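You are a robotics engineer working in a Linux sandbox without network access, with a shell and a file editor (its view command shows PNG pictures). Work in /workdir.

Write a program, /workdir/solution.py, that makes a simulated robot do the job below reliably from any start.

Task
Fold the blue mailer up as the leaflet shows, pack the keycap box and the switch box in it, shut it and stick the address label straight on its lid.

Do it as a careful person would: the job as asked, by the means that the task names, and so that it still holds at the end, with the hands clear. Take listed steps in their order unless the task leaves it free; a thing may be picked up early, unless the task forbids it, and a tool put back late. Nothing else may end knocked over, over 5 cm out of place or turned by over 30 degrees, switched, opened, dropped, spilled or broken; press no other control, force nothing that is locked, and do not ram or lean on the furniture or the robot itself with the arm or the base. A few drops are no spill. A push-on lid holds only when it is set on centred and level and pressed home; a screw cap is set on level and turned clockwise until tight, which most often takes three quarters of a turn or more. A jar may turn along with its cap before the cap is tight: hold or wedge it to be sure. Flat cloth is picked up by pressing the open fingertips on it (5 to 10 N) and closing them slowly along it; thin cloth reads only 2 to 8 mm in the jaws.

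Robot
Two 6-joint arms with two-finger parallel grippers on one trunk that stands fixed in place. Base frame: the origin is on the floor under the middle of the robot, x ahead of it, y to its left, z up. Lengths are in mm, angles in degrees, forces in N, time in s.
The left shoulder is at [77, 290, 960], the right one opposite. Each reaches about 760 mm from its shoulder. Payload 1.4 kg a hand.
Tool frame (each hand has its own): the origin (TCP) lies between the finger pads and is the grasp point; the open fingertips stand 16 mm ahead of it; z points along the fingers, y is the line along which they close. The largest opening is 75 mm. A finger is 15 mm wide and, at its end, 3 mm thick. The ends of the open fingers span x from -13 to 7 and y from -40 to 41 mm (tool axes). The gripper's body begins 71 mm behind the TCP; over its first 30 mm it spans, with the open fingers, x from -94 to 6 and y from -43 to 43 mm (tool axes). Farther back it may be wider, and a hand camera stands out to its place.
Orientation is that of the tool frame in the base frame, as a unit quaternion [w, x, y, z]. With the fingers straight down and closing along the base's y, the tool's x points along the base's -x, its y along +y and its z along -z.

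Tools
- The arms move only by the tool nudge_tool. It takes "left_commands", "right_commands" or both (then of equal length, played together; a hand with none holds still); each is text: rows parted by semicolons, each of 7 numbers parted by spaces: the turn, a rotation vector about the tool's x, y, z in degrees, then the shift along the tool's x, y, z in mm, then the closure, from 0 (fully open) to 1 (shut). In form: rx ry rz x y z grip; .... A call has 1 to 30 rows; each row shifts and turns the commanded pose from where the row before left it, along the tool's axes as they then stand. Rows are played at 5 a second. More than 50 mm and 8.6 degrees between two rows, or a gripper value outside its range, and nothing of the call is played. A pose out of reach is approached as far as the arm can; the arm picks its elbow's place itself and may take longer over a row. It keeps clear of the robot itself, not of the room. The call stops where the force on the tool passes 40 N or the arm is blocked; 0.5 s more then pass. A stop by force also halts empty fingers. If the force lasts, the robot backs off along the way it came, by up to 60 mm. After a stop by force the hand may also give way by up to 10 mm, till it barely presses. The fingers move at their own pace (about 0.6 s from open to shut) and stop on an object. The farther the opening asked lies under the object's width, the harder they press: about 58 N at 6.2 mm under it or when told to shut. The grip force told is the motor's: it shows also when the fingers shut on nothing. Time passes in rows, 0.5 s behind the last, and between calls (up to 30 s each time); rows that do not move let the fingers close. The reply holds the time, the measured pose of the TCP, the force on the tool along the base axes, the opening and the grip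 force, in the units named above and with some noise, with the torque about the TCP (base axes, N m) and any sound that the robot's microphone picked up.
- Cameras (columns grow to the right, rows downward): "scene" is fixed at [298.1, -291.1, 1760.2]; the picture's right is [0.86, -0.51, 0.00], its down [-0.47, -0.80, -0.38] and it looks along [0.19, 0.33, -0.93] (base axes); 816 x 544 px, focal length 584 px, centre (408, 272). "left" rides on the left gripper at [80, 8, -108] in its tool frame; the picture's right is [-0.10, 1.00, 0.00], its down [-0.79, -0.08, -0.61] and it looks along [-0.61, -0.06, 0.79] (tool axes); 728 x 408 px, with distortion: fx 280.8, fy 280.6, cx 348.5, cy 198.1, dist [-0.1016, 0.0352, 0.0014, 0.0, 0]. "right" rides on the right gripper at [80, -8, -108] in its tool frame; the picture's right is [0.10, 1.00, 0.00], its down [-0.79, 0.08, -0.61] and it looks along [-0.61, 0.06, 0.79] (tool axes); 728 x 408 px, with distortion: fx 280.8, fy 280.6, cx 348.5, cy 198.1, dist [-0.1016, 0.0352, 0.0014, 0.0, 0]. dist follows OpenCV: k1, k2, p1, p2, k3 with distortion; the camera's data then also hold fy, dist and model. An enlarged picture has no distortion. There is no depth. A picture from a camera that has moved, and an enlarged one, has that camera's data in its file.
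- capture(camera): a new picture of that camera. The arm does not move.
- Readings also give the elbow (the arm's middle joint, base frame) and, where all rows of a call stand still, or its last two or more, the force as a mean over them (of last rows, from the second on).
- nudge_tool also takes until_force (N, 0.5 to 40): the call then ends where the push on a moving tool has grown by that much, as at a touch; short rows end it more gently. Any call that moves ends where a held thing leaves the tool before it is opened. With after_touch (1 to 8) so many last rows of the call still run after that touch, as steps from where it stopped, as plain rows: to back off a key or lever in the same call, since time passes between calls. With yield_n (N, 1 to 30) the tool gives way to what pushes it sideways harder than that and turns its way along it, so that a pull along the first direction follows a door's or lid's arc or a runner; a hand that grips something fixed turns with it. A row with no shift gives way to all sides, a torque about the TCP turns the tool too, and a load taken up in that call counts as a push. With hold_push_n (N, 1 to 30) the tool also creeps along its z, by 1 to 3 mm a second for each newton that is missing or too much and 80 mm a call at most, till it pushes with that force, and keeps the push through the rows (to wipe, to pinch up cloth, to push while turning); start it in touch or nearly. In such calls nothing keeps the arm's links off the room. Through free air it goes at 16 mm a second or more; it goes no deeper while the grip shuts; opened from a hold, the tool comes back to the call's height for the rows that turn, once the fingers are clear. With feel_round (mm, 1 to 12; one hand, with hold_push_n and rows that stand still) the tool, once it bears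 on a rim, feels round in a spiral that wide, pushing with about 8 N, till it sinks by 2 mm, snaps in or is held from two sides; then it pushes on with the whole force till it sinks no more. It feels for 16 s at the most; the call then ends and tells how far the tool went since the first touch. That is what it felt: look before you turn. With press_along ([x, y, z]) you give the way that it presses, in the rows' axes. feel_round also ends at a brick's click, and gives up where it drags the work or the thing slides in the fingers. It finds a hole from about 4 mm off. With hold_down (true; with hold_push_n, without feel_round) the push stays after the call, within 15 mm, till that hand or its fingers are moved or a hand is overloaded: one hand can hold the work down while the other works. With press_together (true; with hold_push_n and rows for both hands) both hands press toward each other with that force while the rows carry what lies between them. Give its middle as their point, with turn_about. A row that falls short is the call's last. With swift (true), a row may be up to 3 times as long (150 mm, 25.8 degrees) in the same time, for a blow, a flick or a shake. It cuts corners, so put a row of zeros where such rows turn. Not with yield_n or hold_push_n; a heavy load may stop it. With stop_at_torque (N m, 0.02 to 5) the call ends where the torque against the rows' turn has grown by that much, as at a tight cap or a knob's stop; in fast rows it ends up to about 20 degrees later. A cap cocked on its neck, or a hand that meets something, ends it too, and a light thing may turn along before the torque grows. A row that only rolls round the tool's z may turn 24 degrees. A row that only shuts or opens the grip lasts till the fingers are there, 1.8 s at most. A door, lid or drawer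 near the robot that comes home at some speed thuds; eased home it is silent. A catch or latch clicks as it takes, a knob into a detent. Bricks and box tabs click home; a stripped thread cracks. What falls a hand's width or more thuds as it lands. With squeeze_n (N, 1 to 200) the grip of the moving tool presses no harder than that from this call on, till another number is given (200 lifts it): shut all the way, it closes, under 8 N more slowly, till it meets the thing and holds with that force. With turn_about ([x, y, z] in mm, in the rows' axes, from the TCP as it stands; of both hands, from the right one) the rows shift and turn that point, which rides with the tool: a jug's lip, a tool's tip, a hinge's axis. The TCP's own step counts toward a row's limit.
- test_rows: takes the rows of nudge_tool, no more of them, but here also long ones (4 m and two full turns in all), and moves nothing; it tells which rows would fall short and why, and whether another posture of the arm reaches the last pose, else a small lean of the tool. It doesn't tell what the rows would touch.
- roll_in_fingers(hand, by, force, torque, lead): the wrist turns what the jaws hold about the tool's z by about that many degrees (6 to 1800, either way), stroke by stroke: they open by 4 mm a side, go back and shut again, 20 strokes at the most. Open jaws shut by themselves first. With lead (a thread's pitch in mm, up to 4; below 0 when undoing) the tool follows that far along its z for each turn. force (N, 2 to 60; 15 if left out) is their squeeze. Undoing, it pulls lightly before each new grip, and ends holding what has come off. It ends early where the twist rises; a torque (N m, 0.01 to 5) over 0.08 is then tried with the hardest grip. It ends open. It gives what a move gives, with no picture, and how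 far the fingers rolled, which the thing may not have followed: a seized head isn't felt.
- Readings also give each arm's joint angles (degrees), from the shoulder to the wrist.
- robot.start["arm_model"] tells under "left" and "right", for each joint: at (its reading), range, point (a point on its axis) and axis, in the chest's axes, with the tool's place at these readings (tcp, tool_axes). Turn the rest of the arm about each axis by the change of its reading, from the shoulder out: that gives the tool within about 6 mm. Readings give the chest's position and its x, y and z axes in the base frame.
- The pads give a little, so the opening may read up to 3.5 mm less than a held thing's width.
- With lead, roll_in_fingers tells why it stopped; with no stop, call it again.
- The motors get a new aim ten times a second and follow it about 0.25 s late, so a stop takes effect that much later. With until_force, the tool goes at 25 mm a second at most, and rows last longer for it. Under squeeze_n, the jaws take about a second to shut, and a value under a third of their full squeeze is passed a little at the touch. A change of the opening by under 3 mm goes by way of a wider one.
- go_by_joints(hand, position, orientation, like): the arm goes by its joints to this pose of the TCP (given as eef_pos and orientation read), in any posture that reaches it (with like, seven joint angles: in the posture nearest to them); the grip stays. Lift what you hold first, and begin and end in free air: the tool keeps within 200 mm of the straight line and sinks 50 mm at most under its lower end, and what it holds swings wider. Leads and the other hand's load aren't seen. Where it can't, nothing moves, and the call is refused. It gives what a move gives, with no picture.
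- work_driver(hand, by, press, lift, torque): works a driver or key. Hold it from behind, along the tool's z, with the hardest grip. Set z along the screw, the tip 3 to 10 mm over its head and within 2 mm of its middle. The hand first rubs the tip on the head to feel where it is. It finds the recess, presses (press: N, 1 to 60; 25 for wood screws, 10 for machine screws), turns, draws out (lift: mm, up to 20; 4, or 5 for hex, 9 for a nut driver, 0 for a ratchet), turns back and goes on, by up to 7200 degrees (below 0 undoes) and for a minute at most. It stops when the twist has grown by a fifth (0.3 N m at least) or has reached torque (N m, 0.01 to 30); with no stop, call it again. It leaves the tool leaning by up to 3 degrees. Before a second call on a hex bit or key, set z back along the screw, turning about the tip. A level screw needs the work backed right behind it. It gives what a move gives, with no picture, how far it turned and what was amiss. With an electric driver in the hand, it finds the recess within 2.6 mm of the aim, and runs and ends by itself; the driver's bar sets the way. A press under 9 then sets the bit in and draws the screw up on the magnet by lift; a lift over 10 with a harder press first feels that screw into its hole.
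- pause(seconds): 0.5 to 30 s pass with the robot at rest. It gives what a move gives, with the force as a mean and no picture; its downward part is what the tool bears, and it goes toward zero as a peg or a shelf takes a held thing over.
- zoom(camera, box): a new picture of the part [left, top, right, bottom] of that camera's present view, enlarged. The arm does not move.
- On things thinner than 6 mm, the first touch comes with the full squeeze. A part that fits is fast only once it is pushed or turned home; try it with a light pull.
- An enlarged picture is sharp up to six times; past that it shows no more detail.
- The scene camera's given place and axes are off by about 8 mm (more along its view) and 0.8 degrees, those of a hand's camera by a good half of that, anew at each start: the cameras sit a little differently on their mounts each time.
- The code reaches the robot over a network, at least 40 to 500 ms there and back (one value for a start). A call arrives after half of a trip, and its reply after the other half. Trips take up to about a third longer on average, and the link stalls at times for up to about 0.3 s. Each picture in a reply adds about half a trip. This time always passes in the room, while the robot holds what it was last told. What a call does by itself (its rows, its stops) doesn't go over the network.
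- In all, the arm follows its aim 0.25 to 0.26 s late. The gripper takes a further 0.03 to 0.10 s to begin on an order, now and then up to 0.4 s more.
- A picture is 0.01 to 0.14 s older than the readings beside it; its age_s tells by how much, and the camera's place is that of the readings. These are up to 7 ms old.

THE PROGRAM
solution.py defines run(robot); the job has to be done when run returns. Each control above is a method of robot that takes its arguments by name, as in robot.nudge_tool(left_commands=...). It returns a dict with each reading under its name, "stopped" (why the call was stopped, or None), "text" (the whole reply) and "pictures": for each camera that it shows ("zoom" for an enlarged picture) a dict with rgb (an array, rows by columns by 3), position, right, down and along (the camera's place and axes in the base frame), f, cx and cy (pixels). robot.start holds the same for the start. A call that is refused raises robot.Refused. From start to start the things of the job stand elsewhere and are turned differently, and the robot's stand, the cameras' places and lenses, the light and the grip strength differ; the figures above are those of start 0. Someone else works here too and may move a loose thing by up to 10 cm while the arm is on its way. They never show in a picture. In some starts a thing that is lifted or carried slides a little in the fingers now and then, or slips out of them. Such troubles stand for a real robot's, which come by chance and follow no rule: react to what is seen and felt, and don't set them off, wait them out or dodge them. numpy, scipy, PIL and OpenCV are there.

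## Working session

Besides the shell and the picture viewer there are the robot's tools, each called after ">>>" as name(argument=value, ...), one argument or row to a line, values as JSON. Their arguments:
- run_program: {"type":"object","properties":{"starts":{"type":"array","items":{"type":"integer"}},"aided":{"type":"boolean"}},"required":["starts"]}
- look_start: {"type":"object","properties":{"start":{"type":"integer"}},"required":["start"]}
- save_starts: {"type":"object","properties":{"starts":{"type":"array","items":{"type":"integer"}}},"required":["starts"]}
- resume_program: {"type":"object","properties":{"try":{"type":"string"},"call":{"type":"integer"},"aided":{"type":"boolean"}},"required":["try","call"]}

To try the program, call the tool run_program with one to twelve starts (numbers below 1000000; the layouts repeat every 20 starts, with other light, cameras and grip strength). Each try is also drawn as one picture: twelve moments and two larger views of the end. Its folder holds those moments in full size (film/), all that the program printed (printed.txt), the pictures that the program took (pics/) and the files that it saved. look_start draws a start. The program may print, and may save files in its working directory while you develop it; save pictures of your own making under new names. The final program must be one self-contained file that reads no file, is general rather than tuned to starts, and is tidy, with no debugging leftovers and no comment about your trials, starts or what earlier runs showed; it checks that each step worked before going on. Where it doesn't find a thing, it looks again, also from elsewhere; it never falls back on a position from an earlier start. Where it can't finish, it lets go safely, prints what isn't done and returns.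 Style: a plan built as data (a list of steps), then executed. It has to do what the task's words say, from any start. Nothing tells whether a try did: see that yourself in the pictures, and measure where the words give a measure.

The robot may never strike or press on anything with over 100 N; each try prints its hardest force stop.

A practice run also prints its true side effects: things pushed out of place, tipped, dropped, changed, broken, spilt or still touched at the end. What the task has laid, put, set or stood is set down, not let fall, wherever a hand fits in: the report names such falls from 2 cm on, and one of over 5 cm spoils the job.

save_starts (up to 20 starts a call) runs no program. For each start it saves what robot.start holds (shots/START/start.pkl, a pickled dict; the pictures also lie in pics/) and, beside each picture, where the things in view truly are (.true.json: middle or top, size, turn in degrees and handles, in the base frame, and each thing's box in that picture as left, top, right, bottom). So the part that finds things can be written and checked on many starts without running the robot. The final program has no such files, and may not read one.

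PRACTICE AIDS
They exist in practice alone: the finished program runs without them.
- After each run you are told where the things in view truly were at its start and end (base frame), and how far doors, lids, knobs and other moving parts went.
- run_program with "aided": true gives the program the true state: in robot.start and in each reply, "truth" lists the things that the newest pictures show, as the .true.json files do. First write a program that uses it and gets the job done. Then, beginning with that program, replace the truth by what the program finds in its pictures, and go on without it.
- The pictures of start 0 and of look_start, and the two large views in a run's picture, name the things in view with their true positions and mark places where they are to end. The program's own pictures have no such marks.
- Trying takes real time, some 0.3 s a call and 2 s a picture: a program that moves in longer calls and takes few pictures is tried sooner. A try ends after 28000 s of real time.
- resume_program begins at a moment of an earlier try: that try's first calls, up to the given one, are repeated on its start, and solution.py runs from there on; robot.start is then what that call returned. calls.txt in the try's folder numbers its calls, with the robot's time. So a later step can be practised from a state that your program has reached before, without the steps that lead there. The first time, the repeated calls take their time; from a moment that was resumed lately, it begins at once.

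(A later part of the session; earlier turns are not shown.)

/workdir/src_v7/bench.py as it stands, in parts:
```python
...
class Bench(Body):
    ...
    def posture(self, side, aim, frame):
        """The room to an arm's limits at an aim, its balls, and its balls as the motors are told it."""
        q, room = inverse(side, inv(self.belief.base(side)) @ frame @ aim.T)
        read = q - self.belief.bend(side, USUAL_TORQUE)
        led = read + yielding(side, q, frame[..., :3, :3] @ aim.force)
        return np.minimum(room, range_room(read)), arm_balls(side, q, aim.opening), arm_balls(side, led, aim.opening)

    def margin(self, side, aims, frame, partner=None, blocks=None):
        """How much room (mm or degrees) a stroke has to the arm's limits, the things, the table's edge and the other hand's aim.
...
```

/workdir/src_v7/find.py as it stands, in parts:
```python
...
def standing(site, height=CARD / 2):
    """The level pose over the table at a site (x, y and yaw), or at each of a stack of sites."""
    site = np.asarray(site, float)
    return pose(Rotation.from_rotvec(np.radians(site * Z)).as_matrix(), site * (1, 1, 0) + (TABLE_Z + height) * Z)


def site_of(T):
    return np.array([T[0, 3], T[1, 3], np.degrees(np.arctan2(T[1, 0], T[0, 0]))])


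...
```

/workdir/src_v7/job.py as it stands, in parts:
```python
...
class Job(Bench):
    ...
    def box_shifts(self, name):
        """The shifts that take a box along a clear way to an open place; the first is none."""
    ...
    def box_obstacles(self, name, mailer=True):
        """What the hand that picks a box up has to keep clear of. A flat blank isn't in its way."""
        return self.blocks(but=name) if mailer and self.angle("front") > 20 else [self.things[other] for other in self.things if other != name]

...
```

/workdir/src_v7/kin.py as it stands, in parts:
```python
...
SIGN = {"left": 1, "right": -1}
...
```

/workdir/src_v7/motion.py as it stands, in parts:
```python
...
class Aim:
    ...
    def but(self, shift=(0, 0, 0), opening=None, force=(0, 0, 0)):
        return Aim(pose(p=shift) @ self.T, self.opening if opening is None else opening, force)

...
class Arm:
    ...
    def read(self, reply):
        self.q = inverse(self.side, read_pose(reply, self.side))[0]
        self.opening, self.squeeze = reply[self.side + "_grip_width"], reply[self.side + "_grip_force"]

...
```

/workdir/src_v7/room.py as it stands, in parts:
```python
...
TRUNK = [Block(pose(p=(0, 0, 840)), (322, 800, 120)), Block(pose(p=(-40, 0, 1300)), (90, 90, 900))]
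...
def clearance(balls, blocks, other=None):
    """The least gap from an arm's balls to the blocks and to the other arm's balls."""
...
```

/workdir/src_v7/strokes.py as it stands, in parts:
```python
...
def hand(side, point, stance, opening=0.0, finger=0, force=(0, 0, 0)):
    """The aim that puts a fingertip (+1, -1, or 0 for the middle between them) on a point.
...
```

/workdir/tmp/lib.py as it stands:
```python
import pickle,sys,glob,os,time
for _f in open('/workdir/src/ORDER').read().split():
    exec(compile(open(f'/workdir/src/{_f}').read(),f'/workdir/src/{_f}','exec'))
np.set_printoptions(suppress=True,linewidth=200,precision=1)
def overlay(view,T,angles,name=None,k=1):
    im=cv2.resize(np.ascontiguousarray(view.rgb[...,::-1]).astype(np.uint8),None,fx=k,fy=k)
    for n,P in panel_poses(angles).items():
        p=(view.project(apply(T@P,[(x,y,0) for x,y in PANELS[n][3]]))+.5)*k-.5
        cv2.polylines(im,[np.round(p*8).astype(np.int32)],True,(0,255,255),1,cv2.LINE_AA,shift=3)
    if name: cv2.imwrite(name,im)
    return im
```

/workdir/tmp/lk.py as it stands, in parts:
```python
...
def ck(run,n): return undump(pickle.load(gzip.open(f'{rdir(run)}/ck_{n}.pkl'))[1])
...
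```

```bash
cd /workdir && cat tmp/lk.py; cat tmp/hm.py
```

```text
# python3 tmp/lk.py run:call[,call..] ...  -> tmp/a.png  (belief before in yellow, after refit in green; RAW=1 none)
exec(open('/workdir/tmp/lib.py').read());import gzip
CLS={k:globals()[k] for k in('Block','Clutter','Job','Arm','Aim','Belief','View','Fit')}
def undump(o):
    if isinstance(o,tuple) and len(o)==3 and isinstance(o[0],str) and o[0]=='@':
        c=CLS[o[1]];x=c.__new__(c);x.__dict__.update({k:undump(v) for k,v in o[2].items()});return x
    if isinstance(o,dict): return {k:undump(v) for k,v in o.items()}
    if isinstance(o,list): return [undump(v) for v in o]
    return o
def rdir(run): a,b=run.split('_');return f'/workdir/runs/{int(a):03d}_start{b}'
def ck(run,n): return undump(pickle.load(gzip.open(f'{rdir(run)}/ck_{n}.pkl'))[1])
def looks(run):
    d=rdir(run);f=open(d+'/looks.pkl','rb');out=[]
    while True:
        try: out.append(pickle.load(f))
        except Exception: break
    pics=sorted(p for p in glob.glob(d+'/pics/*.png') if not os.path.basename(p).startswith('000'))[-len(out):]
    res={}
    for e,p in zip(out,pics): e['file']=p;res[e['n']]=e
    return res
def get(e):
    v=undump(e['view']);v.rgb=(cv2.imread(e['file'])[...,::-1]*e['gain']).astype(np.float32);v.open=cv2.imdecode(e['open'],0)
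    return v,undump(e['belief'])
def draw(im,v,B,col):
    T=inv(B.camera(v)())@B.mailer()
    for n,P in panel_poses(B.angles()).items():
        p=v.project(apply(T@P,[(x,y,0) for x,y in PANELS[n][3]]));cv2.polylines(im,[np.round(p*8).astype(np.int32)],True,col,1,cv2.LINE_AA,shift=3)
def montage(ims,w=520,cols=3):
    h=int(w*.6);ims=[cv2.resize(i,(w,h),interpolation=cv2.INTER_AREA) for i in ims];cols=min(cols,len(ims))
    while len(ims)%cols: ims.append(ims[0]*0)
    cv2.imwrite('/workdir/tmp/a.png',np.vstack([np.hstack(ims[i:i+cols]) for i in range(0,len(ims),cols)]))
if __name__=='__main__' and sys.argv[0].endswith('lk.py'):
    ims=[]
    for a in sys.argv[1:]:
        run,calls=a.split(':');E=looks(run);K=list(E)
        for c in calls.split(','):
            ks=[K[int(c)]] if c[0]=='-' else [k for k in K if int(c.split('-')[0])<=k<=int(c.split('-')[-1])]
            for k in ks:
                v,B=get(E[k]);im=np.ascontiguousarray(v.rgb[...,::-1].clip(0,255)).astype(np.uint8)
                if not os.environ.get('RAW'):
                    im[v.open==0]//=2;draw(im,v,B,(0,255,255))
                    if os.environ.get('FIT') and B.see_mailer(v): draw(im,v,B,(0,255,0))
                cv2.putText(im,f'{run}:{k}',(5,22),0,.7,(255,255,255),2);ims.append(im)
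    montage(ims,int(os.environ.get('W',520)),int(os.environ.get('C',3)))
# python3 tmp/hm.py run:ck ... height maps
exec(open('/workdir/tmp/lk.py').read())
ims=[]
for a in sys.argv[1:]:
    run,n=a.split(':');b=ck(run,int(n));c=b.things['clutter']
    x,y=np.mgrid[1100:0:-4,750:-700:-4]
    H=np.zeros(x.shape)
    for z in range(4,256,8):
        P=np.stack([x,y,0*x+740+z],-1).astype(float)
        H[np.min([t.distance(P) for t in b.things.values()],0)<1]=z
    im=cv2.applyColorMap(np.uint8(H),cv2.COLORMAP_JET);im[H==0]=230;im[(H==0)&(c.support(P)<0)]=180
    px=lambda p:(int((750-p[1])/4),int((1100-p[0])/4))
    for p in b.card(): cv2.circle(im,px(p),1,(0,0,0))
    for g in range(-600,1100,200): cv2.line(im,px((g,750)),px((g,-700)),(120,120,120));cv2.line(im,px((0,g)),px((1100,g)),(120,120,120))
    ims.append(im)
cv2.imwrite('tmp/a.png',np.hstack(ims))
```

```bash
cd /workdir && ls runs/133_start68/film/ && RAW=1 W=500 C=3 python3 tmp/lk.py 133_68:-1,-2 133_69:-1,-2 133_61:-1,-2
```

```text
00_0s.png
01_38s.png
02_80s.png
03_176s.png
04_269s.png
05_320s.png
06_443s.png
07_534s.png
08_602s.png
09_754s.png
10_890s.png
11_1052s.png
```

View /workdir/tmp/a.png

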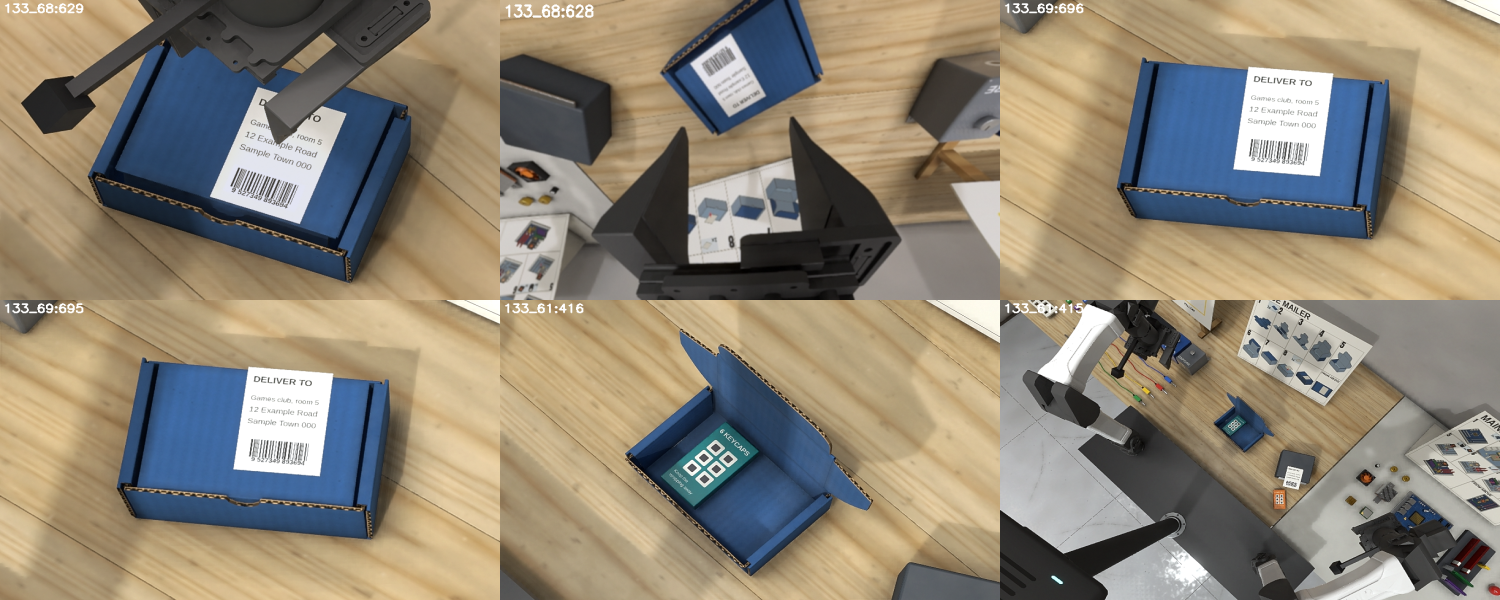

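```bash
cd /workdir && B=133 W=170 ./show 18 68 | head -50; B=133 W=170 ./show 19 69 | head -40
```

```text
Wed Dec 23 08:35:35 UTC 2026
=== runs/133_start68
## 18 shut the lid call 551 t 929.3 cpu 136
   chose ('left',)
  553 l 113-7 401,92,-71 err -2,-4,1 front=87/86 lid=2/4 LW=95/88 RW=122/91 RT=83/87
     left pinch 556 aim -42,-53,30 is -41,-52,30 lag [-0.1  0.4  0.2 -0.2  0.2 -0. ] w 2.5 F -1,1,1
   site 365,70,-63 16
  559 s 147-23 367,74,-63 err -3,-3,1 LW=95/88 RT=83/87 RI=96/92
  562 l 33-0 367,74,-63 err -3,-3,1 LW=95/88 RW=121/91 RT=83/87 RI=96/92
  569 l 84-4 377,76,-64 err 2,-5,2 lid=91/91 tuck=88/88 LW=95/89 RW=121/91 RT=83/87
## 19 take the label call 571 t 979.6 cpu 145
   chose ((90,15,40),('right',-58,10))
  575 l 159-5 375,78,-64 err 0,-3,2 LW=95/89 RW=95/91 RT=83/87
   site 395,85,-64 16
  578 s 73-19 385,82,-64 err -2,-3,1 back=90/83 lid=91/100 tuck=88/78 LW=95/89 RW=95/91 RT=83/87
     right pinch 588 aim -0,-24,7 is 0,-24,8 lag [ 0.3  0.6 -0.4  0.2  0.3 -0. ] w 0.4 F 1,-2,0
## 20 lay the label on the lid call 591 t 1007.7 cpu 149
  593 r 67-8 385,82,-64 err -2,-3,1 back=90/83 lid=91/100 tuck=88/78 LW=95/89 RW=95/91 RT=83/87
  604 s 104-71 385,82,-64 err -2,-3,1 back=90/83 lid=91/100 LW=95/89
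## 21 press the label on call 605 t 1027.1 cpu 151
  607 l 88-21 385,82,-64 err -2,-3,1 front=90/89 back=90/83 lid=91/100 tuck=88/79 LW=95/89 RW=95/91 RT=83/87
  611 l 146-5 385,82,-64 err -2,-3,1 back=90/83 lid=91/100 tuck=88/79 LW=95/89 RW=95/91 RT=83/87
  615 l 144-3 385,82,-64 err -2,-3,1 back=90/83 lid=91/100 tuck=88/79 LW=95/89 RW=95/91 RT=83/87
  621 s UNSEEN 102-55 385,82,-64 err -2,-3,1 back=90/83 LW=95/89
  622 s UNSEEN 102-55 385,82,-64 err -2,-3,1 back=90/83 LW=95/89
  626 s UNSEEN 102-61 389,84,-60 err 2,-1,5 back=90/83 LW=95/89
  628 l 147-5 391,86,-64 err 4,1,1 front=82/89 back=90/83 lid=91/100 tuck=88/79 LW=95/89 RW=95/91 RT=83/87
## 22 DONE call 629 t 1051.8 cpu 155
     label  {'centre': [395.0, 69.0, 797.0], 'yaw': -65.0, 'tilt': 3} rel 18,0,56 0.0 {'lid': 100, 'tuck': 79, 'front': 89}
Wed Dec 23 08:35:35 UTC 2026
=== runs/133_start69
## 19 take the label call 490 t 1040.8 cpu 125
   chose ((90,15,40),('right',-58,-20))
  494 l 170-3 366,68,-60 err 2,-1,1 LW=95/94
   site 425,70,-60 16
  497 s 93-9 421,71,-60 err -1,1,-0 
  500 l 75-4 421,71,-60 err -1,1,-0 
  505 l 60-6 427,68,-60 err 1,-3,-0 lid=82/92 tuck=91/88
     right pinch 512 aim 0,-24,7 is 2,-26,7 lag [ 0.2  0.5  0.5 -0.3  0.5  0.2] w 0.4 F 2,0,1
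## 20 lay the label on the lid call 515 t 1090.9 cpu 134
  518 r 108-2 425,70,-60 err -1,-1,-0 lid=91/92 tuck=88/88
  529 s 135-9 423,68,-62 err -3,-1,-0 
## 21 press the label on call 530 t 1115.6 cpu 134
  532 l 75-3 423,68,-62 err -3,-1,-0 
  536 l 147-3 423,68,-62 err -3,-1,-0 
  540 l 149-3 423,68,-62 err -2,-1,-0 
  546 s 134-9 423,69,-62 err -2,-0,-0 
TROUBLE 21 Trouble("the label doesn't lie straight on the lid") ['press_label:raise Trouble("the label doesn\'t lie str']
  551 s 135-10 422,69,-62 err -3,-0,-0 
  554 l 72-3 422,69,-62 err -3,-0,-0 
  558 l 146-5 422,69,-62 err -3,-0,-0 
  562 l 150-3 422,69,-62 err -3,-0,-0 
  568 s 136-8 423,69,-62 err -2,-0,-0 
TROUBLE 21 Trouble("the label doesn't lie straight on the lid") ['press_label:raise Trouble("the label doesn\'t lie str']
  573 s 136-10 422,69,-62 err -3,-0,-0 
  576 l 70-3 423,69,-62 err -2,-0,-0 
  580 l 150-4 423,69,-62 err -2,-0,-0 
  584 l 151-3 423,69,-62 err -2,-0,-0 
  590 s 137-8 423,69,-62 err -2,-0,-0 
TROUBLE 21 Trouble("the label doesn't lie straight on the lid") ['press_label:raise Trouble("the label doesn\'t lie str']
  595 s 135-8 423,69,-62 err -2,-0,-0 
  598 l 69-1 423,69,-62 err -2,-0,-0 
  602 l 146-4 423,69,-62 err -2,-0,-0 
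   ! 603 ['stopped in row 5 (left hand): the force on the tool passed its limit at 40 N (the readings are from after the stop); the commanded pose is now the measured one
TROUBLE 21 Stopped('the left arm was stopped (stopped in row 5 (left hand): the force on the tool passed its limit at 40 N (the readings are from after the stop); the com
   RESET 607 left [-0.3 -0.6  0.7  0.6 -0.7 -0.3]
  611 s 135-9 422,69,-62 err -3,-0,-0 
  614 l 68-3 423,69,-62 err -2,-0,-0 
  618 l 149-4 423,69,-62 err -2,-0,-0 
```

```bash
cd /workdir && cat src/room.py src/motion.py
```

```text
# ---------------------------------------------------------------- keeping clear

class Block:
    """A box-shaped thing: the pose of its middle and its size."""

    def __init__(self, T, size):
        self.T, self.size = T, np.asarray(size, float)

    def distance(self, points):
        x, y, z = (np.abs((points - self.T[:3, 3]) @ self.T[:3, :3]) - self.size / 2).T
        outside = np.sqrt(np.maximum(x, 0) ** 2 + np.maximum(y, 0) ** 2 + np.maximum(z, 0) ** 2)
        return (outside + np.minimum(np.maximum(np.maximum(x, y), z), 0)).T

    def corners(self):
        return apply(self.T, cuboid(self.size) + self.size / 2 * Z)

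    def balls(self):
        """Balls that cover a flat block."""
        x, y = self.size[:2] / 2 - 7
        return np.array([(*apply(self.T, (u, v, 0)), 13.0) for u in np.linspace(-x, x, 3) for v in np.linspace(-y, y, 5)])


TABLE = Block(pose(p=(500, 0, TABLE_Z - 100)), (2000, 2000, 200))
TRUNK = [Block(pose(p=(0, 0, 840)), (322, 800, 120)), Block(pose(p=(-40, 0, 1300)), (90, 90, 900))]


class Clutter:
    """The table's top, and all on it that isn't bare wood, as high as one picture allows it to be.

    Where the picture doesn't show the table, low things may lie. The far corners, which it shows only in part, are kept out of.
    Narrow things are low; tall ones, the leaflets, stand only at the back.
    """

    HALF, CELL, LAYERS, NEAR_LAYERS = 85, 8.0, 32, 13

    def __init__(self, view, camera, panels, things):
        known = panels + things
        self.frame = standing(WORKSPACE, 0)
        planes = [inv(camera) @ self.frame @ pose(p=(0, 0, layer * self.CELL)) for layer in range(self.LAYERS)]
        image, shown = plan_view(view, planes[0], self.HALF, self.CELL)
        wood = cv2.morphologyEx((is_wood(image) & (chroma(image)[0] < -0.3) & shown).astype(np.uint8), cv2.MORPH_OPEN, np.ones((3, 3)))
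        _, blobs, stats, _ = cv2.connectedComponentsWithStats(wood)
        top = np.zeros_like(wood)
        bare = cv2.findNonZero(wood * (stats[blobs, cv2.CC_STAT_AREA] > 100)).reshape(-1, 2)
        cv2.fillConvexPoly(top, cv2.convexHull(np.int32(np.r_[bare, self.cells(np.concatenate(panels[:1] + things))[:0:-1].T + 0.5])), 1)
        self.inland = (ndimage.distance_transform_edt(top) - ndimage.distance_transform_edt(1 - top)) * self.CELL
        for points in known:
            outline = cv2.convexHull(np.int32(view.project(apply(inv(camera), points))))
            cv2.drawContours(view.open, [outline], 0, 0, -1)
            cv2.drawContours(view.open, [outline], 0, 0, 9)
        layers = [plan_view(view, plane, self.HALF, self.CELL) for plane in planes]
        filled = np.logical_and.accumulate([~is_wood(image) & (shown | (layer > 0)) for layer, (image, shown) in enumerate(layers)])
        filled[2:] &= ndimage.binary_opening(filled[0], np.ones((4, 4)))
        image, shown = plan_view(view, planes[0], 4 * self.HALF, self.CELL / 4)
        thin = cv2.morphologyEx(np.uint8(~is_wood(image) & shown), cv2.MORPH_OPEN, np.ones((2, 2)))
        filled[0] |= cv2.dilate(thin, np.ones((4, 4)))[::4, ::4] > 0
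        filled &= self.inland > 20
        self.lean_leaflet(filled)
        unseen = np.uint8(~layers[0][1])
        for points in known:
            outline = cv2.convexHull(np.int32(self.cells(points)[:0:-1].T))
            for thickness in (-1, 15):
                cv2.drawContours(unseen, [outline], 0, 0, thickness)
        filled[:2] |= cv2.dilate(unseen, np.ones((5, 5))) > 0
        _, (far, _), (left, right) = self.cells([(570, 450, 0), (570, -450, 0)]).astype(int)
        filled[:, far:, :left] = filled[:, far:, right:] = True
        filled[self.NEAR_LAYERS:, :far] = False
        self.gaps = (ndimage.distance_transform_edt(~filled) - 0.5) * self.CELL

    def lean_leaflet(self, filled):
        """The leaflet, the largest thing ahead, leans back from its straight front edge by half its height."""
        blobs = ndimage.label(filled[0])[0]
        rows, columns = np.nonzero(blobs == np.bincount(blobs[:, self.HALF - 25:self.HALF + 25].ravel(), minlength=2)[1:].argmax() + 1)
        if len(rows) > 200:
            depths = [rows * cos(turn) + columns * sin(turn) for turn in range(-23, 24)]
            depth = max((depth - np.percentile(depth, 1) for depth in depths), key=lambda depth: (depth < 1).sum())
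            filled[:, rows, columns] &= (np.arange(self.LAYERS)[:, None] <= 2 * depth + 3) | (depth < -1.5)

    def cells(self, points):
        return np.moveaxis(apply(inv(self.frame), points)[..., ::-1] / self.CELL + (0, self.HALF, self.HALF), -1, 0)

    def distance(self, points):
        above = np.maximum(points[..., 2] - TABLE_Z - self.LAYERS * self.CELL, 0)
        return ndimage.map_coordinates(self.gaps, self.cells(points), order=1, mode="nearest") + above

    def support(self, points):
        """How far inside the table's edge points lie."""
        return ndimage.map_coordinates(self.inland, self.cells(points)[1:], order=1, mode="nearest")


def panel_blocks(T, angles):
    blocks = []
    for name, P in panel_poses(angles).items():
        low, high = np.min(PANELS[name][3], 0), np.max(PANELS[name][3], 0)
        blocks.append(Block(T @ P @ pose(p=(*(low + high) / 2, 0)), (*(high - low), CARD)))
    return blocks


def make_hand():
    """Balls that fill the hand: x, y, z, radius, and the way they move as the jaws open."""
    finger = [(2, -6, 2, 2), (10, -14, 2, 3), (19, -22, 2.5, 4), (28, -30, 3.3, 4), (37, -38, 5, 4), (47, -47, 7.5, 4), (64, -88, 11.5, 5)]
    balls = [(x, s * r, 16 - back, r, s) for back, end, r, count in finger for x in np.linspace(end + r, 6 - r, count) for s in (-1, 1)]
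    balls += [(x, y, z, 14, 0) for x in (-82, -57, -31, -6) for y in (-31, 0, 31) for z in (-72, -90)]
    balls += [(x, 0, -104, 10, 0) for x in (20, 40, 60)] + [(81, 0, -109, 21, 0)] + [(-44, 0, z, 31, 0) for z in (-115, -140, -166)]
    return np.array(balls, float)


HAND = make_hand()
BULKY = (HAND[:, 4] == 0).sum() + 10    # so many of an arm's last balls are not in its fingers
NO_LOAD = np.zeros((0, 4))


def arm_balls(side, q, opening, load=NO_LOAD):
    """The balls (x, y, z, radius) that fill a hand, its load, its wrist and its forearm."""
    T, at, along = forward(side, q)
    fore, out = (at[3] - at[2]) / 252, along[4] * SIGN[side]
    hand_balls = apply(T, np.concatenate([load[:, :3], HAND[:, :3] + HAND[:, 4:] * Y * opening / 2]))
    wrist = [at[3], at[4] + 61 * out, at[3] + 0.18 * (at[4] - at[3]) + 36 * out]
    backward = 0.14 * cross(fore, along[2]) - fore
    middles = np.concatenate([hand_balls, np.stack(wrist + [at[3] + back * backward for back in range(40, 221, 30)], -2)], -2)
    radii = np.concatenate([load[:, 3], HAND[:, 3], [54, 37, 34] + [35, 35, 38, 45, 68, 72, 72]])
    return np.concatenate([middles, radii[:, None] + 0 * middles[..., :1]], -1)


def shading_balls(side, q, opening):
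    """Balls that cover all of an arm, as a camera sees it."""
    at = forward(side, q)[1]
    links = [(*(a + s * (b - a)), r) for a, b, r in ((at[1], at[2], 62), (at[2], at[3], 50)) for s in np.linspace(0, 1, 6)]
    balls = arm_balls(side, q, opening) + (0, 0, 0, 5)
    balls[-7:, 3] = 40
    return np.r_[balls, links]


def shaded(eye, points, balls):
    """Whether balls hide each point from an eye."""
    rays, middles = points - eye, balls[:, :3] - eye
    along = rays @ middles.T / np.linalg.norm(rays, axis=1, keepdims=True)
    return ((middles ** 2).sum(1) - along ** 2 < balls[:, 3] ** 2).any(1)


def clearance(balls, blocks, other=None):
    """The least gap from an arm's balls to the blocks and to the other arm's balls."""
    middles, radii = balls[..., :3], balls[..., 3]
    gaps = [(block.distance(middles) - radii).min(-1) for block in blocks]
    if other is not None:
        gaps.append(((cdist(middles.reshape(-1, 3), other[:, :3]) - other[:, 3]).min(-1).reshape(radii.shape) - radii).min(-1) - 10)
    return np.min(gaps, 0)


def arm_gap(balls, others):
    """The least gap between two arms, but for their fingers."""
    a, b = balls[..., -BULKY:, :3], others[..., -BULKY:, :3]
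    squares = (a * a).sum(-1)[..., None] + (b * b).sum(-1)[..., None, :] - 2 * a @ b.swapaxes(-1, -2)
    return (np.sqrt(np.abs(squares)) - balls[..., -BULKY:, 3:] - others[..., None, -BULKY:, 3]).min((-1, -2))


def route(side, start, end, openings, load, blocks, other):
    """Joint angles to pass on a clear way from start to end; None if no such way is found."""
    def gaps(q):
        """The least gap to each block and to the other arm, over a stack of joint angles."""
        balls = np.concatenate([arm_balls(side, q, opening, load) for opening in openings])
        return np.array([clearance(balls, [block]).min() for block in blocks] + [clearance(balls, [], other).min()])

    def clear(a, b):
        return (gaps(np.linspace(a, b, int(np.abs(b - a).max() / 2.5) + 2)) > least).all()

    at_ends = gaps(np.array([start, end]))
    least = np.minimum(at_ends, at_ends.min().clip(5, 18)) - 3
    if clear(start, end):
        return [end]
    random = np.random.default_rng(0)
    trees = [[start]], [[end]]
    for attempt in range(400):
        grown, far = trees[attempt % 2], trees[1 - attempt % 2]
        branch, spread = grown[random.integers(len(grown))], min(25 + attempt, 90)
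        T = blend(forward(side, branch[-1])[0], forward(side, far[0][0])[0], max(0, random.uniform(-0.5, 0.6)))
        shift = spread * (random.normal(size=3) * 0.8 + (-0.2, 0.5 * SIGN[side], 0.9))
        q, margin = inverse(side, pose(p=shift) @ T @ pose(rot(random.normal(size=3) * spread / 8)))
        if margin < 5 or (gaps(q[None]) < least + 8).any() or not clear(branch[-1], q):
            continue
        grown.append(branch + [q])
        for meeting in sorted(far, key=lambda way: np.abs(way[-1] - q).max() + 15 * len(way))[:3]:
            if clear(q, meeting[-1]):
                return (grown[-1] + meeting[::-1])[::1 - 2 * (attempt % 2)][1:]
    return None


# ---------------------------------------------------------------- moving the arms

STIFFNESS = np.radians([80, 80, 80, 10, 10, 10])    # N m per degree of lag
JAWS = 75.0
TIP = np.array([0.5, 0, 16.0])


def yielding(side, q, force):
    """How far the joints trail their aim while the fingertips put a force on the world."""
    T, at, along = forward(side, q)
    return (cross(along, T[..., :3, :] @ (*TIP, 1) - at) * force).sum(-1).T / 1000 / STIFFNESS


class Trouble(Exception):
    """A step didn't come out as it should."""


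class Stopped(Trouble):
    """An arm didn't play all its rows."""


class NoRoom(Trouble):
    def __str__(self):
        return "there is no room on the table for this"


class Aim:
    """A true tool pose, the opening of the jaws and the force that the fingertips are to put on the world."""

    def __init__(self, T, opening=0.0, force=(0, 0, 0)):
        self.T, self.opening, self.force = T, opening, np.asarray(force, float)

    def toward(self, other, s):
        return Aim(blend(self.T, other.T, s), (1 - s) * self.opening + s * other.opening,
                   (1 - s) * self.force + s * other.force)

    def but(self, shift=(0, 0, 0), opening=None, force=(0, 0, 0)):
        return Aim(pose(p=shift) @ self.T, self.opening if opening is None else opening, force)

    def back(self, distance):
        return Aim(self.T @ pose(p=(0, 0, -distance)), self.opening)

    def placed(self, frame):
        return Aim(frame @ self.T, self.opening, frame[:3, :3] @ self.force)


class Arm:
    """One arm: its last reading and aim, the pose that its motors were told, its load and that load's origin, and its frame."""

    def __init__(self, side, reply):
        self.side, self.load, self.origin, self.frame = side, NO_LOAD, None, np.eye(4)
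        self.read(reply)
        self.aim = Aim(read_pose(reply, side), self.opening)
        self.halt(reply)

    def halt(self, reply):
        """After a stop, the motors are told to stay about where the arm is."""
        self.told, self.aim, self.unsure = read_pose(reply, self.side), self.aim.but(), True
        self.wanted, self.sense, self.trim = self.q, np.zeros(6), np.zeros(6)

    def read(self, reply):
        self.q = inverse(self.side, read_pose(reply, self.side))[0]
        self.opening, self.squeeze = reply[self.side + "_grip_width"], reply[self.side + "_grip_force"]

    def row(self, aim, q):
        """The next row, led ahead of the joint readings q by what friction and the aim's force will take."""
        self.sense = np.clip(self.sense + (q - self.wanted) / 0.12, -1, 1)
        friction = np.array([0.25, 0.2, 0.5, 0.5, 0.53, 0.47]) + (0, 0.06, 0, 0, 0, 0) * np.abs(gravity_torque(self.side, q))
        lead = q + self.sense * friction + self.trim + yielding(self.side, q, aim.force)
        told = forward(self.side, np.clip(lead, JOINT_RANGE[:, 0] + (3, 3, 22, 3, 3, 3), JOINT_RANGE[:, 1] - 3))[0]
        step = inv(self.told) @ told
        self.told, self.aim, self.wanted = told, aim, q
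        return [*rotvec(step[:3, :3]), *step[:3, 3], np.clip(1 - aim.opening / JAWS, 0, 1)]


class Body:
    """Both arms, moved along true poses."""

    def __init__(self, robot):
        self.robot, self.belief = robot, Belief()
        self.arms = {side: Arm(side, robot.start) for side in SIGN}
        self.lenses = {name: View(name, picture) for name, picture in robot.start["pictures"].items()}
        self.gains = {name: white_balance(lens) for name, lens in self.lenses.items()}
        self.mounts = {side: inv(self.arms[side].told) @ self.lenses[side].told for side in SIGN}
        self.clicks = 0
        self.shyness = 0.0    # the further room that the arms keep after one has met something

    def tool(self, side):
        return self.belief.tool(side, self.arms[side].q)

    def lag(self, side):
        return np.linalg.norm(apply(self.tool(side), TIP) - apply(self.arms[side].aim.T, TIP))

    def take(self, reply):
        for arm in self.arms.values():
            arm.read(reply)
        self.clicks += "click" in reply["text"]

    def reset(self, side, T):
        """Go to a pose as it is read, which also makes the motors' aim known."""
        arm = self.arms[side]
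        x, y, z, w = Rotation.from_matrix(T[:3, :3]).as_quat()
        self.take(self.robot.go_by_joints(hand=side, position=T[:3, 3].tolist(), orientation=[w, x, y, z]))
        arm.told, arm.wanted, arm.sense, arm.unsure = T, inverse(side, T)[0], np.zeros(6), False
        arm.aim = Aim(self.belief.tool(side, arm.wanted), arm.aim.opening)

    def steps(self, side, aims, speed, by_joints):
        """The aims and joint readings, one for each row, along a way."""
        arm, out = self.arms[side], []
        last = Aim(self.belief.tool(side, arm.wanted), arm.aim.opening, arm.aim.force)
        last_q = arm.wanted
        for aim in aims:
            q = self.belief.joints(side, aim.T)
            D = inv(last.T) @ aim.T
            effort = max(np.linalg.norm(D[:3, 3]), 4 * np.linalg.norm(rotvec(D[:3, :3])), 4 * np.abs(q - last_q).max())
            count = int(max(effort / (0.2 * speed), np.linalg.norm(aim.force - last.force) / 5,
                            abs(aim.opening - last.opening) / min(25, 0.4 * speed))) + 1
            for s in np.arange(1, count + 1) / count:
                between = last.toward(aim, s)
                out.append((between, last_q + s * (q - last_q) if by_joints else self.belief.joints(side, between.T)))
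            last, last_q = aim, q
        return out

    def play(self, side, steps, **options):
        """Send the rows. Card that folds between the jaws can end a call as if it had slipped; the rest is then sent anew."""
        arm = self.arms[side]
        while steps:
            rows = np.array([arm.row(*step) for step in steps[:30]])
            swift = np.linalg.norm(rows[:, :3], axis=1).max() > 8.5 or np.linalg.norm(rows[:, 3:6], axis=1).max() > 49
            text = "; ".join(" ".join(f"{v:.4f}" for v in row) for row in rows)
            reply = self.robot.nudge_tool(swift=bool(swift), **{side + "_commands": text}, **options)
            self.take(reply)
            why = reply["stopped"] or ("out of reach" if "short by" in reply["text"] else "")
            self.shyness += 5 * ("would meet" in reply["text"] or "force" in why)
            if why:
                for halted in self.arms.values() if reply["stopped"] else [arm]:
                    halted.halt(reply)
                if "left the tool" not in why:
                    arm.aim = Aim(self.tool(side), arm.aim.opening)
                    raise Stopped(f"the {side} arm was stopped ({why})")
            row = re.search(r"row (\d+)", why)
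            steps = steps[int(row.group(1)) if row else 30:]

    def move(self, side, aims, speed, by_joints=False):
        self.play(side, self.steps(side, aims, speed, by_joints))

    def balls(self, side, aim=None):
        aim = aim or self.arms[side].aim
        return arm_balls(side, inverse(side, aim.T)[0], aim.opening, self.arms[side].load)

    def travel(self, side, aim, blocks, speed=300.0):
        """Take a hand to an aim through free air, round the blocks and the other arm."""
        arm, now, other = self.arms[side], self.arms[side].aim, self.balls(OTHER[side])
        room = max(inverse(side, T)[1] for T in (aim.T, forward(side, self.belief.joints(side, aim.T))[0]))
        if room < -2 or clearance(self.balls(side, aim), [TABLE] + TRUNK, other) < 0:
            raise Trouble(f"the {side} hand can't get there")
        trunk = [Block(block.T, block.size + 2 * (16 + self.shyness)) for block in TRUNK]
        way = route(side, inverse(side, now.T)[0], inverse(side, aim.T)[0], {now.opening, aim.opening},
                    arm.load, [TABLE] + trunk + blocks, other + (0, 0, 0, 6 + self.shyness))
        if way is None:
            raise Trouble(f"there is no clear way for the {side} hand")
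        stops = [Aim(forward(side, q)[0], aim.opening) for q in way[:-1] for _ in range(2)]
        self.move(side, stops + [aim], speed, by_joints=True)
        if arm.unsure:
            self.reset(side, arm.told)
            self.move(side, [aim], speed)
        self.belief.loosen(side + " offset", 0.07)

    def settle(self, side, within=1.0):
        """Take out what friction has left between a free hand and its aim."""
        arm = self.arms[side]
        q = self.belief.joints(side, arm.aim.T)
        for _ in range(3):
            if self.lag(side) < within:
                break
            short = np.sign(q - arm.q) == np.sign(arm.sense)
            arm.trim = np.clip(np.where(short, arm.trim + (q - arm.q), 0), -1, 1)
            arm.wanted = arm.q
            self.play(side, [(arm.aim, q)])
        arm.trim = np.zeros(6)

    def picture(self, name, points=None, margin=0.0):
        """A new picture in which the arms are marked; with points, enlarged to hold them and a margin."""
        if points is None:
            picture = self.robot.capture(camera=name)["pictures"][name]
        else:
            lens = self.lenses[name]
            camera = self.camera(lens) if name == "scene" else self.tool(name) @ self.mounts[name]
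            points = np.concatenate([np.add(points, shift) for shift in np.r_[np.eye(3), -np.eye(3)] * margin])
            pixels = lens.project(apply(inv(camera), points))
            half = lens.size / 2 * np.clip((np.ptp(pixels, axis=0) / lens.size).max(), 1 / 6, 1)
            middle = np.clip((pixels.min(0) + pixels.max(0)) / 2, half, lens.size - half)
            box = [int(round(v)) for v in (*(middle - half), *(middle + half))]
            picture = self.robot.zoom(camera=name, box=box)["pictures"]["zoom"]
        view = View(name, picture, None if name == "scene" else self.arms[name].q, self.gains[name])
        for side, arm in self.arms.items():
            balls = shading_balls(side, inverse(side, self.tool(side))[0], arm.opening)
            view.cover(apply(inv(self.camera(view)), balls[:, :3]), balls[:, 3])
        return view

    def camera(self, view):
        return self.belief.camera(view)()

    def see_fingertips(self, side):
        """Learn how the hand's camera sits from where it sees the open fingertips, with the blank behind them."""
        arm, mount = self.arms[side], self.mounts[side]
        frame = [(x, y, z) for x, z in ((20, 25), (-5, -15)) for y in (-58, 58)]
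        view = self.picture(side, apply(self.tool(side), frame))
        tips = np.array([(5.6, s * (arm.opening / 2 + 1.0), 15.7) for s in (-1, 1)])
        guesses, behind = (view.project(apply(inv(mount), tips - (0, 0, back))) for back in (0, 20))
        found = [find_fingertip(view, guess, unit(guess - root)) for guess, root in zip(guesses, behind)]

        def miss(x):
            return (view.project(apply(inv(mount @ twist(self.belief.get(side + " mount", x))), tips)) - found).ravel()

        return all(tip is not None for tip in found) and self.belief.observe(miss, 0.15 * view.focal[0] / 150)

    def wait(self, seconds):
        self.take(self.robot.pause(seconds=seconds))
```

```bash
cd /workdir && cat tmp/fr.py; cat tmp/dry.py; cat > tmp/t61.py <<'E'
exec(open('/workdir/tmp/lk.py').read())
b=ck('133_61',14);name='switch box'
print(site_of(b.things[name].T),site_of(b.things['feeder'].T))
site=site_of(b.things[name].T)
for side in SIGN:
  for turn in(0,180):
    out=[]
    for lean in range(-40,61,10):
        aims=[hand(side,(0,0,6),(0,0,lean),70).but(z*Z) for z in(45,0)]
        F=standing(site+turn*Z)
        r,balls,led=b.posture(side,aims[1],F)
        out.append(f"{lean}:{b.margin(side,aims,F,blocks=b.box_obstacles(name)):.0f}(j{r:.0f} t{clearance(led,TRUNK):.0f} f{clearance(balls,[b.things['feeder'],b.things['label']]):.0f} c{clearance(balls,[b.things['clutter']]):.0f})")
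    print(side,turn,*out)
print(b.box_shifts(name)[:,:2].tolist())
E
python3 tmp/t61.py
```

```text
exec(open("/workdir/tmp/lk.py").read());Body.shyness=0
def amp(side,q):
    T,at,al=forward(side,q);J=np.r_[cross(al,T[:3,3]-at).T/1000,al.T]
    tf=STIFFNESS*(np.array([0.25, 0.2, 0.5, 0.5, 0.53, 0.47]) + (0, 0.06, 0, 0, 0, 0) * np.abs(gravity_torque(side, q)))
    A=np.linalg.inv(J.T)[:3]*tf
    return max(np.linalg.norm(A@s) for s in itertools.product((-1,1),repeat=6))
def show(l,b,side,aims,site):
    for a in aims:
        q=b.belief.joints(side,standing(site)@a.T);led=q+yielding(side,q,standing(site)[:3,:3]@a.force)
        print(l,q,'amp',round(amp(side,q)),round(amp(side,led)),'room',round(inverse(side,forward(side,q)[0])[1]),{n[:4]:round(clearance(arm_balls(side,inverse(side,standing(site)@a.T)[0],a.opening),[t])) for n,t in {**b.things,'trunk':TRUNK[0],'table':TABLE}.items()})
if sys.argv[0].endswith('fr.py'):
    b=ck('131_41',11);show('41',b,'left',under_flap('left'),(396,132,-83))
    b=ck('131_48',6);show('48',b,'left',[nip('left','tuck',-25,t) for t in(-5,20,40)],(316,196,-130))
    b=ck('131_39',12);show('39',b,'right',under_flap('right'),(320,218,-59))
# offline run of the plan with perfect motion and no vision
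exec(open('/workdir/tmp/lib.py').read());import json,traceback
class Fake:
    Refused=Exception
    def __init__(s,n): s.start=pickle.load(open(f'/workdir/shots/{n}/start.pkl','rb'))
log=[];rowsum=[0]
def play(self,s,w,**k):
    rowsum[0]+=len(w)*.2+1
    m=np.min([[inverse(s,forward(s,q)[0])[1]]+[clearance(arm_balls(s,q,a.opening),*z) for z in((TRUNK,),([t for n,t in self.things.items() if n not in SKIP],),([],self.balls(OTHER[s])))] for a,q in w[::-2]],0)
    if m[3]<-5:
        o=self.balls(OTHER[s]);G=np.array([cdist((b:=arm_balls(s,q,a.opening))[:,:3],o[:,:3])-b[:,3:]-o[:,3] for a,q in w]);k,u,v=np.unravel_index(G.argmin(),G.shape);log.append(f'!row{k}/{len(w)},{u-G.shape[1]},{v-G.shape[2]},gaps{G.min((1,2)).round().astype(int).tolist()},start{(cdist((b:=self.balls(s))[:,:3],o[:,:3])-b[:,3:]-o[:,3]).min():.0f}')
    a=self.arms[s];a.aim,a.wanted=w[-1];a.q=a.wanted;a.opening=a.aim.opening if a.aim.opening>0 or a.opening>50 or not(self.exits[s] or len(a.load)) else a.opening
    if (m<(2,8,0,4)).any(): log.append(f'!{s[0]}{sys._getframe(3).f_lineno}{m.round().astype(int).tolist()}')
def pinch(self,s,aims,f):
    _p(self,s,aims,f);fr=sys._getframe(1)
    if fr.f_code.co_name=='grasp': fr=fr.f_back
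    self.clicks+=fr.f_code.co_name=='press_home'
    w={'pick_box':lambda:fr.f_locals['size'][0],'press_home':lambda:9-f/100}.get(fr.f_code.co_name,lambda:2)();self.arms[s].opening=w;return w
def reset(self,s,T): a=self.arms[s];a.q=a.wanted=inverse(s,T)[0];a.aim=Aim(T,75);a.unsure=False
def best(self,*a):
    t=time.time();r=_b(self,*a);return r
def sf(self,work,*a,**k):
    r=_sf(self,work,*a,**k)
    if sys._getframe(1).f_code.co_name=='rate' or not r or k: return r
    log.append(f'{r[0].round().astype(int).tolist()}:{r[1]:.0f}'.replace(' ',''))
    if r.room<6:
        fr=standing(r.place);o=[]
        for wi,(s,aims,p) in enumerate(work):
            for i,a in enumerate(aims):
                q,rm=inverse(s,fr@a.T);b=arm_balls(s,q,a.opening)
                g={f'j{np.minimum(q-JOINT_RANGE[:,0],JOINT_RANGE[:,1]-q).argmin()+1 if rm==range_room(q) else "far"}':rm-3,'trunk':clearance(arm_balls(s,q+yielding(s,q,fr[:3,:3]@a.force),a.opening),TRUNK)-19,**{n[:4]:clearance(b,[t])-5 for n,t in self.things.items()}}
                m=self.margin(s,[a],fr,p)
                if m<min(g.values())-.5: g['arm']=m
                o+=[(v,f'{wi}.{i}{n}') for n,v in g.items()]
        o+=[(t.distance(apply(fr,card_points(self.belief.angles()))).min(),'card-'+n[:4]) for n,t in self.things.items()]+[(self.things['clutter'].support(apply(fr,rectangle(60,50))).min(),'edge')]
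        log[-1]+=':'+','.join(n for v,n in sorted(o)[:4] if v<r.room+7)
    return r
_sf=Bench.site_for;Bench.site_for=sf
def ch(self,work,*c,**k): r=_ch(self,work,*c,**k);log.append('<'+''.join(x[0] if isinstance(x,str) else str(list(o).index(x)) for x,o in zip(r,c))+'>:99');return r
_ch=Job.choose;Job.choose=ch
_p,_b=Bench.pinch,Bench.best_site
Body.play=play;Bench.pinch=pinch;Body.reset=reset;Bench.best_site=best
Body.see_fingertips=lambda *a,**k:True
def look(self,name,scans=None,outcomes=None):
    for c,v in(('front',16),('tuck',50)):
        if c in (scans or {}) and self.angle(c)<v: self.belief.expect(c,v,1)
    if outcomes is LID_OUTCOMES: self.belief.expect('lid',90,1);self.belief.expect('tuck',88,1)
    return True
Bench.look=look
_ph=Job.press_home
Job.press_home=lambda s,side:_ph(s,side) or True
Body.settle=Body.wait=Body.picture=Body.camera=Job.spot=Job.survey=Job.sight_box=Job.sight_label=lambda *a,**k:None
find_box=find_label=lambda v,c,g,*a,**k:(g,1)
Bench.search_near=lambda *a:True
_dr=Bench.drag
def dr(s,side,ss):
    if sys._getframe(1).f_code.co_name=='slide_box': log.append(f'slide{side[0]}{(ss[-1]-ss[0])[:2]}:0')
    else:
        g=s.freedom(np.concatenate([np.linspace(a,b,4) for a,b in zip(ss,ss[1:])]))
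        if g.min()<min(g[0],g[-1],2)-1: log.append(f'!via{len(ss)}:{g.min():.0f}')
    _dr(s,side,ss)
Bench.drag=dr
_sa=Job.set_aside;_lg=Bench.let_go
def sa(s,name):
    s._old=s.things[name];s._name=name;_sa(s,name)
def lg(s):
    fr=sys._getframe(1)
    if fr.f_code.co_name=='set_aside': sh=fr.f_locals['shift'];_lg(s);s._old.T[:3,3]+=sh;s.things[s._name]=s._old;log.append(f'aside{sh[:2]}->{s._old.T[:2,3].round()}:0')
    else: _lg(s)
Job.set_aside=sa;Bench.let_go=lg
def find_label(v,c,g,*a,**k): return g,float(sys._getframe(1).f_locals['self'].arms[sys._getframe(1).f_locals['side']].aim.opening>5)
def find_box(v,c,g,*a,**k): return g,1
range_label=lambda v,c,l:l
Job.label_on_lid=lambda s:np.array([20,0,0])
def lidd(self,side):
    aims = [hand(side, (70, -40, 85), (azimuth, 0, lean), JAWS) for lean in (40, 28) for azimuth in (90, 70)]
    aim = max(aims, key=lambda aim: min(self.margin(side, [aim], self.belief.mailer()), 8));self.reach(side,[aim]);return True
Job.lid_is_down=lidd
def start(self):
    T={t['name']:t for f in glob.glob(f'/workdir/shots/{N}/pics/*.true.json') for t in json.load(open(f))['things']}
    for s in SIGN: self.reset(s,self.parking[s]);self.belief.expect(s+' sag',[0]*6,.1)
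    if os.path.exists(f'/workdir/tmp/lay/{N}.pkl'):
        d=pickle.load(open(f'/workdir/tmp/lay/{N}.pkl','rb'));self.belief.expect('mailer',d.pop('site'),1)
        for n,v in d.items(): c=Clutter if n=='clutter' else Block;o=c.__new__(c);o.__dict__.update(v);self.things[n]=o
        for n in BOXES:
            if os.environ.get('NOBOX') and self.things[n].distance(self.card()).min()<float(os.environ['NOBOX']): del self.things[n]
        if 'switch box' not in self.things: self.things['switch box']=box_block('switch box',standing((*T['switch box']['centre'][:2],T['switch box']['yaw']),17))
        return
    P=lambda n,h:standing((*T[n]['centre'][:2],T[n]['yaw']),h)
    self.belief.expect('mailer',site_of(P('blue mailer',0)),1);known=[apply(self.belief.mailer(),EDGES[n][0]) for n in PANELS]
    for n in BOXES:
        if n in T: self.things[n]=box_block(n,P(n,17))
    if 'address label' in T: l=P('address label',75);self.things.update(feeder=feeder_block(l),label=Block(l,(*LABEL,10)))
    c=self.things['clutter']=Block(pose(p=(1300,0,0)),(1000,3000,3000));c.support=lambda p:p[...,0]-200
PLAN[0]=("start",start,())
for N in map(int,sys.argv[1:]):
    j=Job(Fake(N));t0=time.time();rowsum[0]=0;out=[]
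    for name,f,args in PLAN[:int(os.environ.get("TO",99))]:
        log.clear();SKIP=(args[0],) if f is Job.pack else tuple(BOXES) if f is Job.find_things else ('label','feeder') if 'label' in name else ()
        try:
            j.shyness=0;j.least_room=float(os.environ.get('LR',LEAST_ROOM))
            for k in range(7):
                try: j.berth=NO_LOAD;f(j,*args);break
                except NoRoom:
                    if k==6: raise
                    log.append('NOROOM:0');j.cramped=True;j.berth=NO_LOAD;j.recover()
        except (Trouble,KeyError) as e: log.append(f'TROUBLE {e} @{[x.lineno for x in traceback.extract_tb(e.__traceback__) if "job" in x.filename]}');j.exits={s:[] for s in SIGN};[reset(j,s,j.parking[s]) for s in SIGN]
        if os.environ.get('V') or any(l[0] in'!T' or int(l.split(':')[1])<6 for l in log): out.append(f'  {name.replace("the ","")}: '+' '.join(dict.fromkeys(log)).replace(':99',''))
    print(N,'cpu',round(time.time()-t0),'robot s',round(rowsum[0]),*out,sep='\n' if 0 else ' ' if not out else '\n'.replace('\n',' ') ) if not out else print(N,'cpu',round(time.time()-t0),'robot s',round(rowsum[0]),'\n'+'\n'.join(out))
[ 261. -196.  -46.] [ 387.2 -145.5  -60. ]
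left 0 -40:-50(j19 t63 f-45 c143) -30:-42(j17 t50 f-37 c142) -20:-33(j15 t32 f-28 c142) -10:-24(j13 t15 f-19 c141) 0:-20(j10 t-1 f-10 c128) 10:-35(j3 t-16 f1 c105) 20:-53(j-18 t-34 f11 c81) 30:-69(j-36 t-49 f18 c59) 40:-80(j-56 t-39 f27 c43) 50:-83(j-78 t-48 f40 c42) 60:-105(j-102 t-70 f48 c57)
left 180 -40:-97(j-93 t-78 f43 c62) -30:-79(j-72 t-59 f46 c73) -20:-69(j-52 t-50 f45 c78) -10:-56(j-34 t-37 f45 c86) 0:-42(j-17 t-22 f42 c97) 10:-28(j3 t-8 f30 c108) 20:-16(j14 t3 f11 c125) 30:-16(j20 t15 f-11 c140) 40:-25(j24 t27 f-20 c142) 50:-24(j27 t39 f-19 c143) 60:-24(j28 t51 f-19 c144)
right 0 -40:-54(j14 t83 f-49 c160) -30:-55(j26 t82 f-50 c159) -20:-53(j38 t72 f-48 c159) -10:-37(j49 t53 f-32 c150) 0:-23(j43 t36 f-18 c127) 10:-19(j32 t21 f-14 c103) 20:-12(j22 t8 f-6 c78) 30:-22(j12 t-3 f3 c52) 40:-29(j3 t-10 f15 c27) 50:-33(j-5 t-6 f27 c5) 60:-56(j-35 t-37 f41 c-0)
right 180 -40:-55(j-26 t-36 f53 c27) -30:-34(j-30 t-15 f52 c44) -20:-36(j-33 t-8 f46 c62) -10:-40(j-37 t1 f35 c78) 0:-44(j-41 t8 f24 c94) 10:-47(j-44 t17 f13 c111) 20:-50(j-47 t28 f-1 c129) 30:-52(j-49 t40 f-23 c146) 40:-55(j-52 t54 f-31 c159) 50:-57(j-54 t67 f-29 c160) 60:-59(j-56 t80 f-30 c161)
[[0, 0], [-60, 100], [-60, 120], [-60, 140], [-60, 160], [-40, 0], [-40, 20], [-40, 40], [-40, 60], [-40, 80], [-40, 100], [-40, 120], [-40, 140], [-40, 160], [-20, 0], [-20, 20], [-20, 40], [-20, 60], [-20, 80], [-20, 100], [-20, 120], [-20, 160], [0, 0], [0, 20], [0, 40], [20, 0]]
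```

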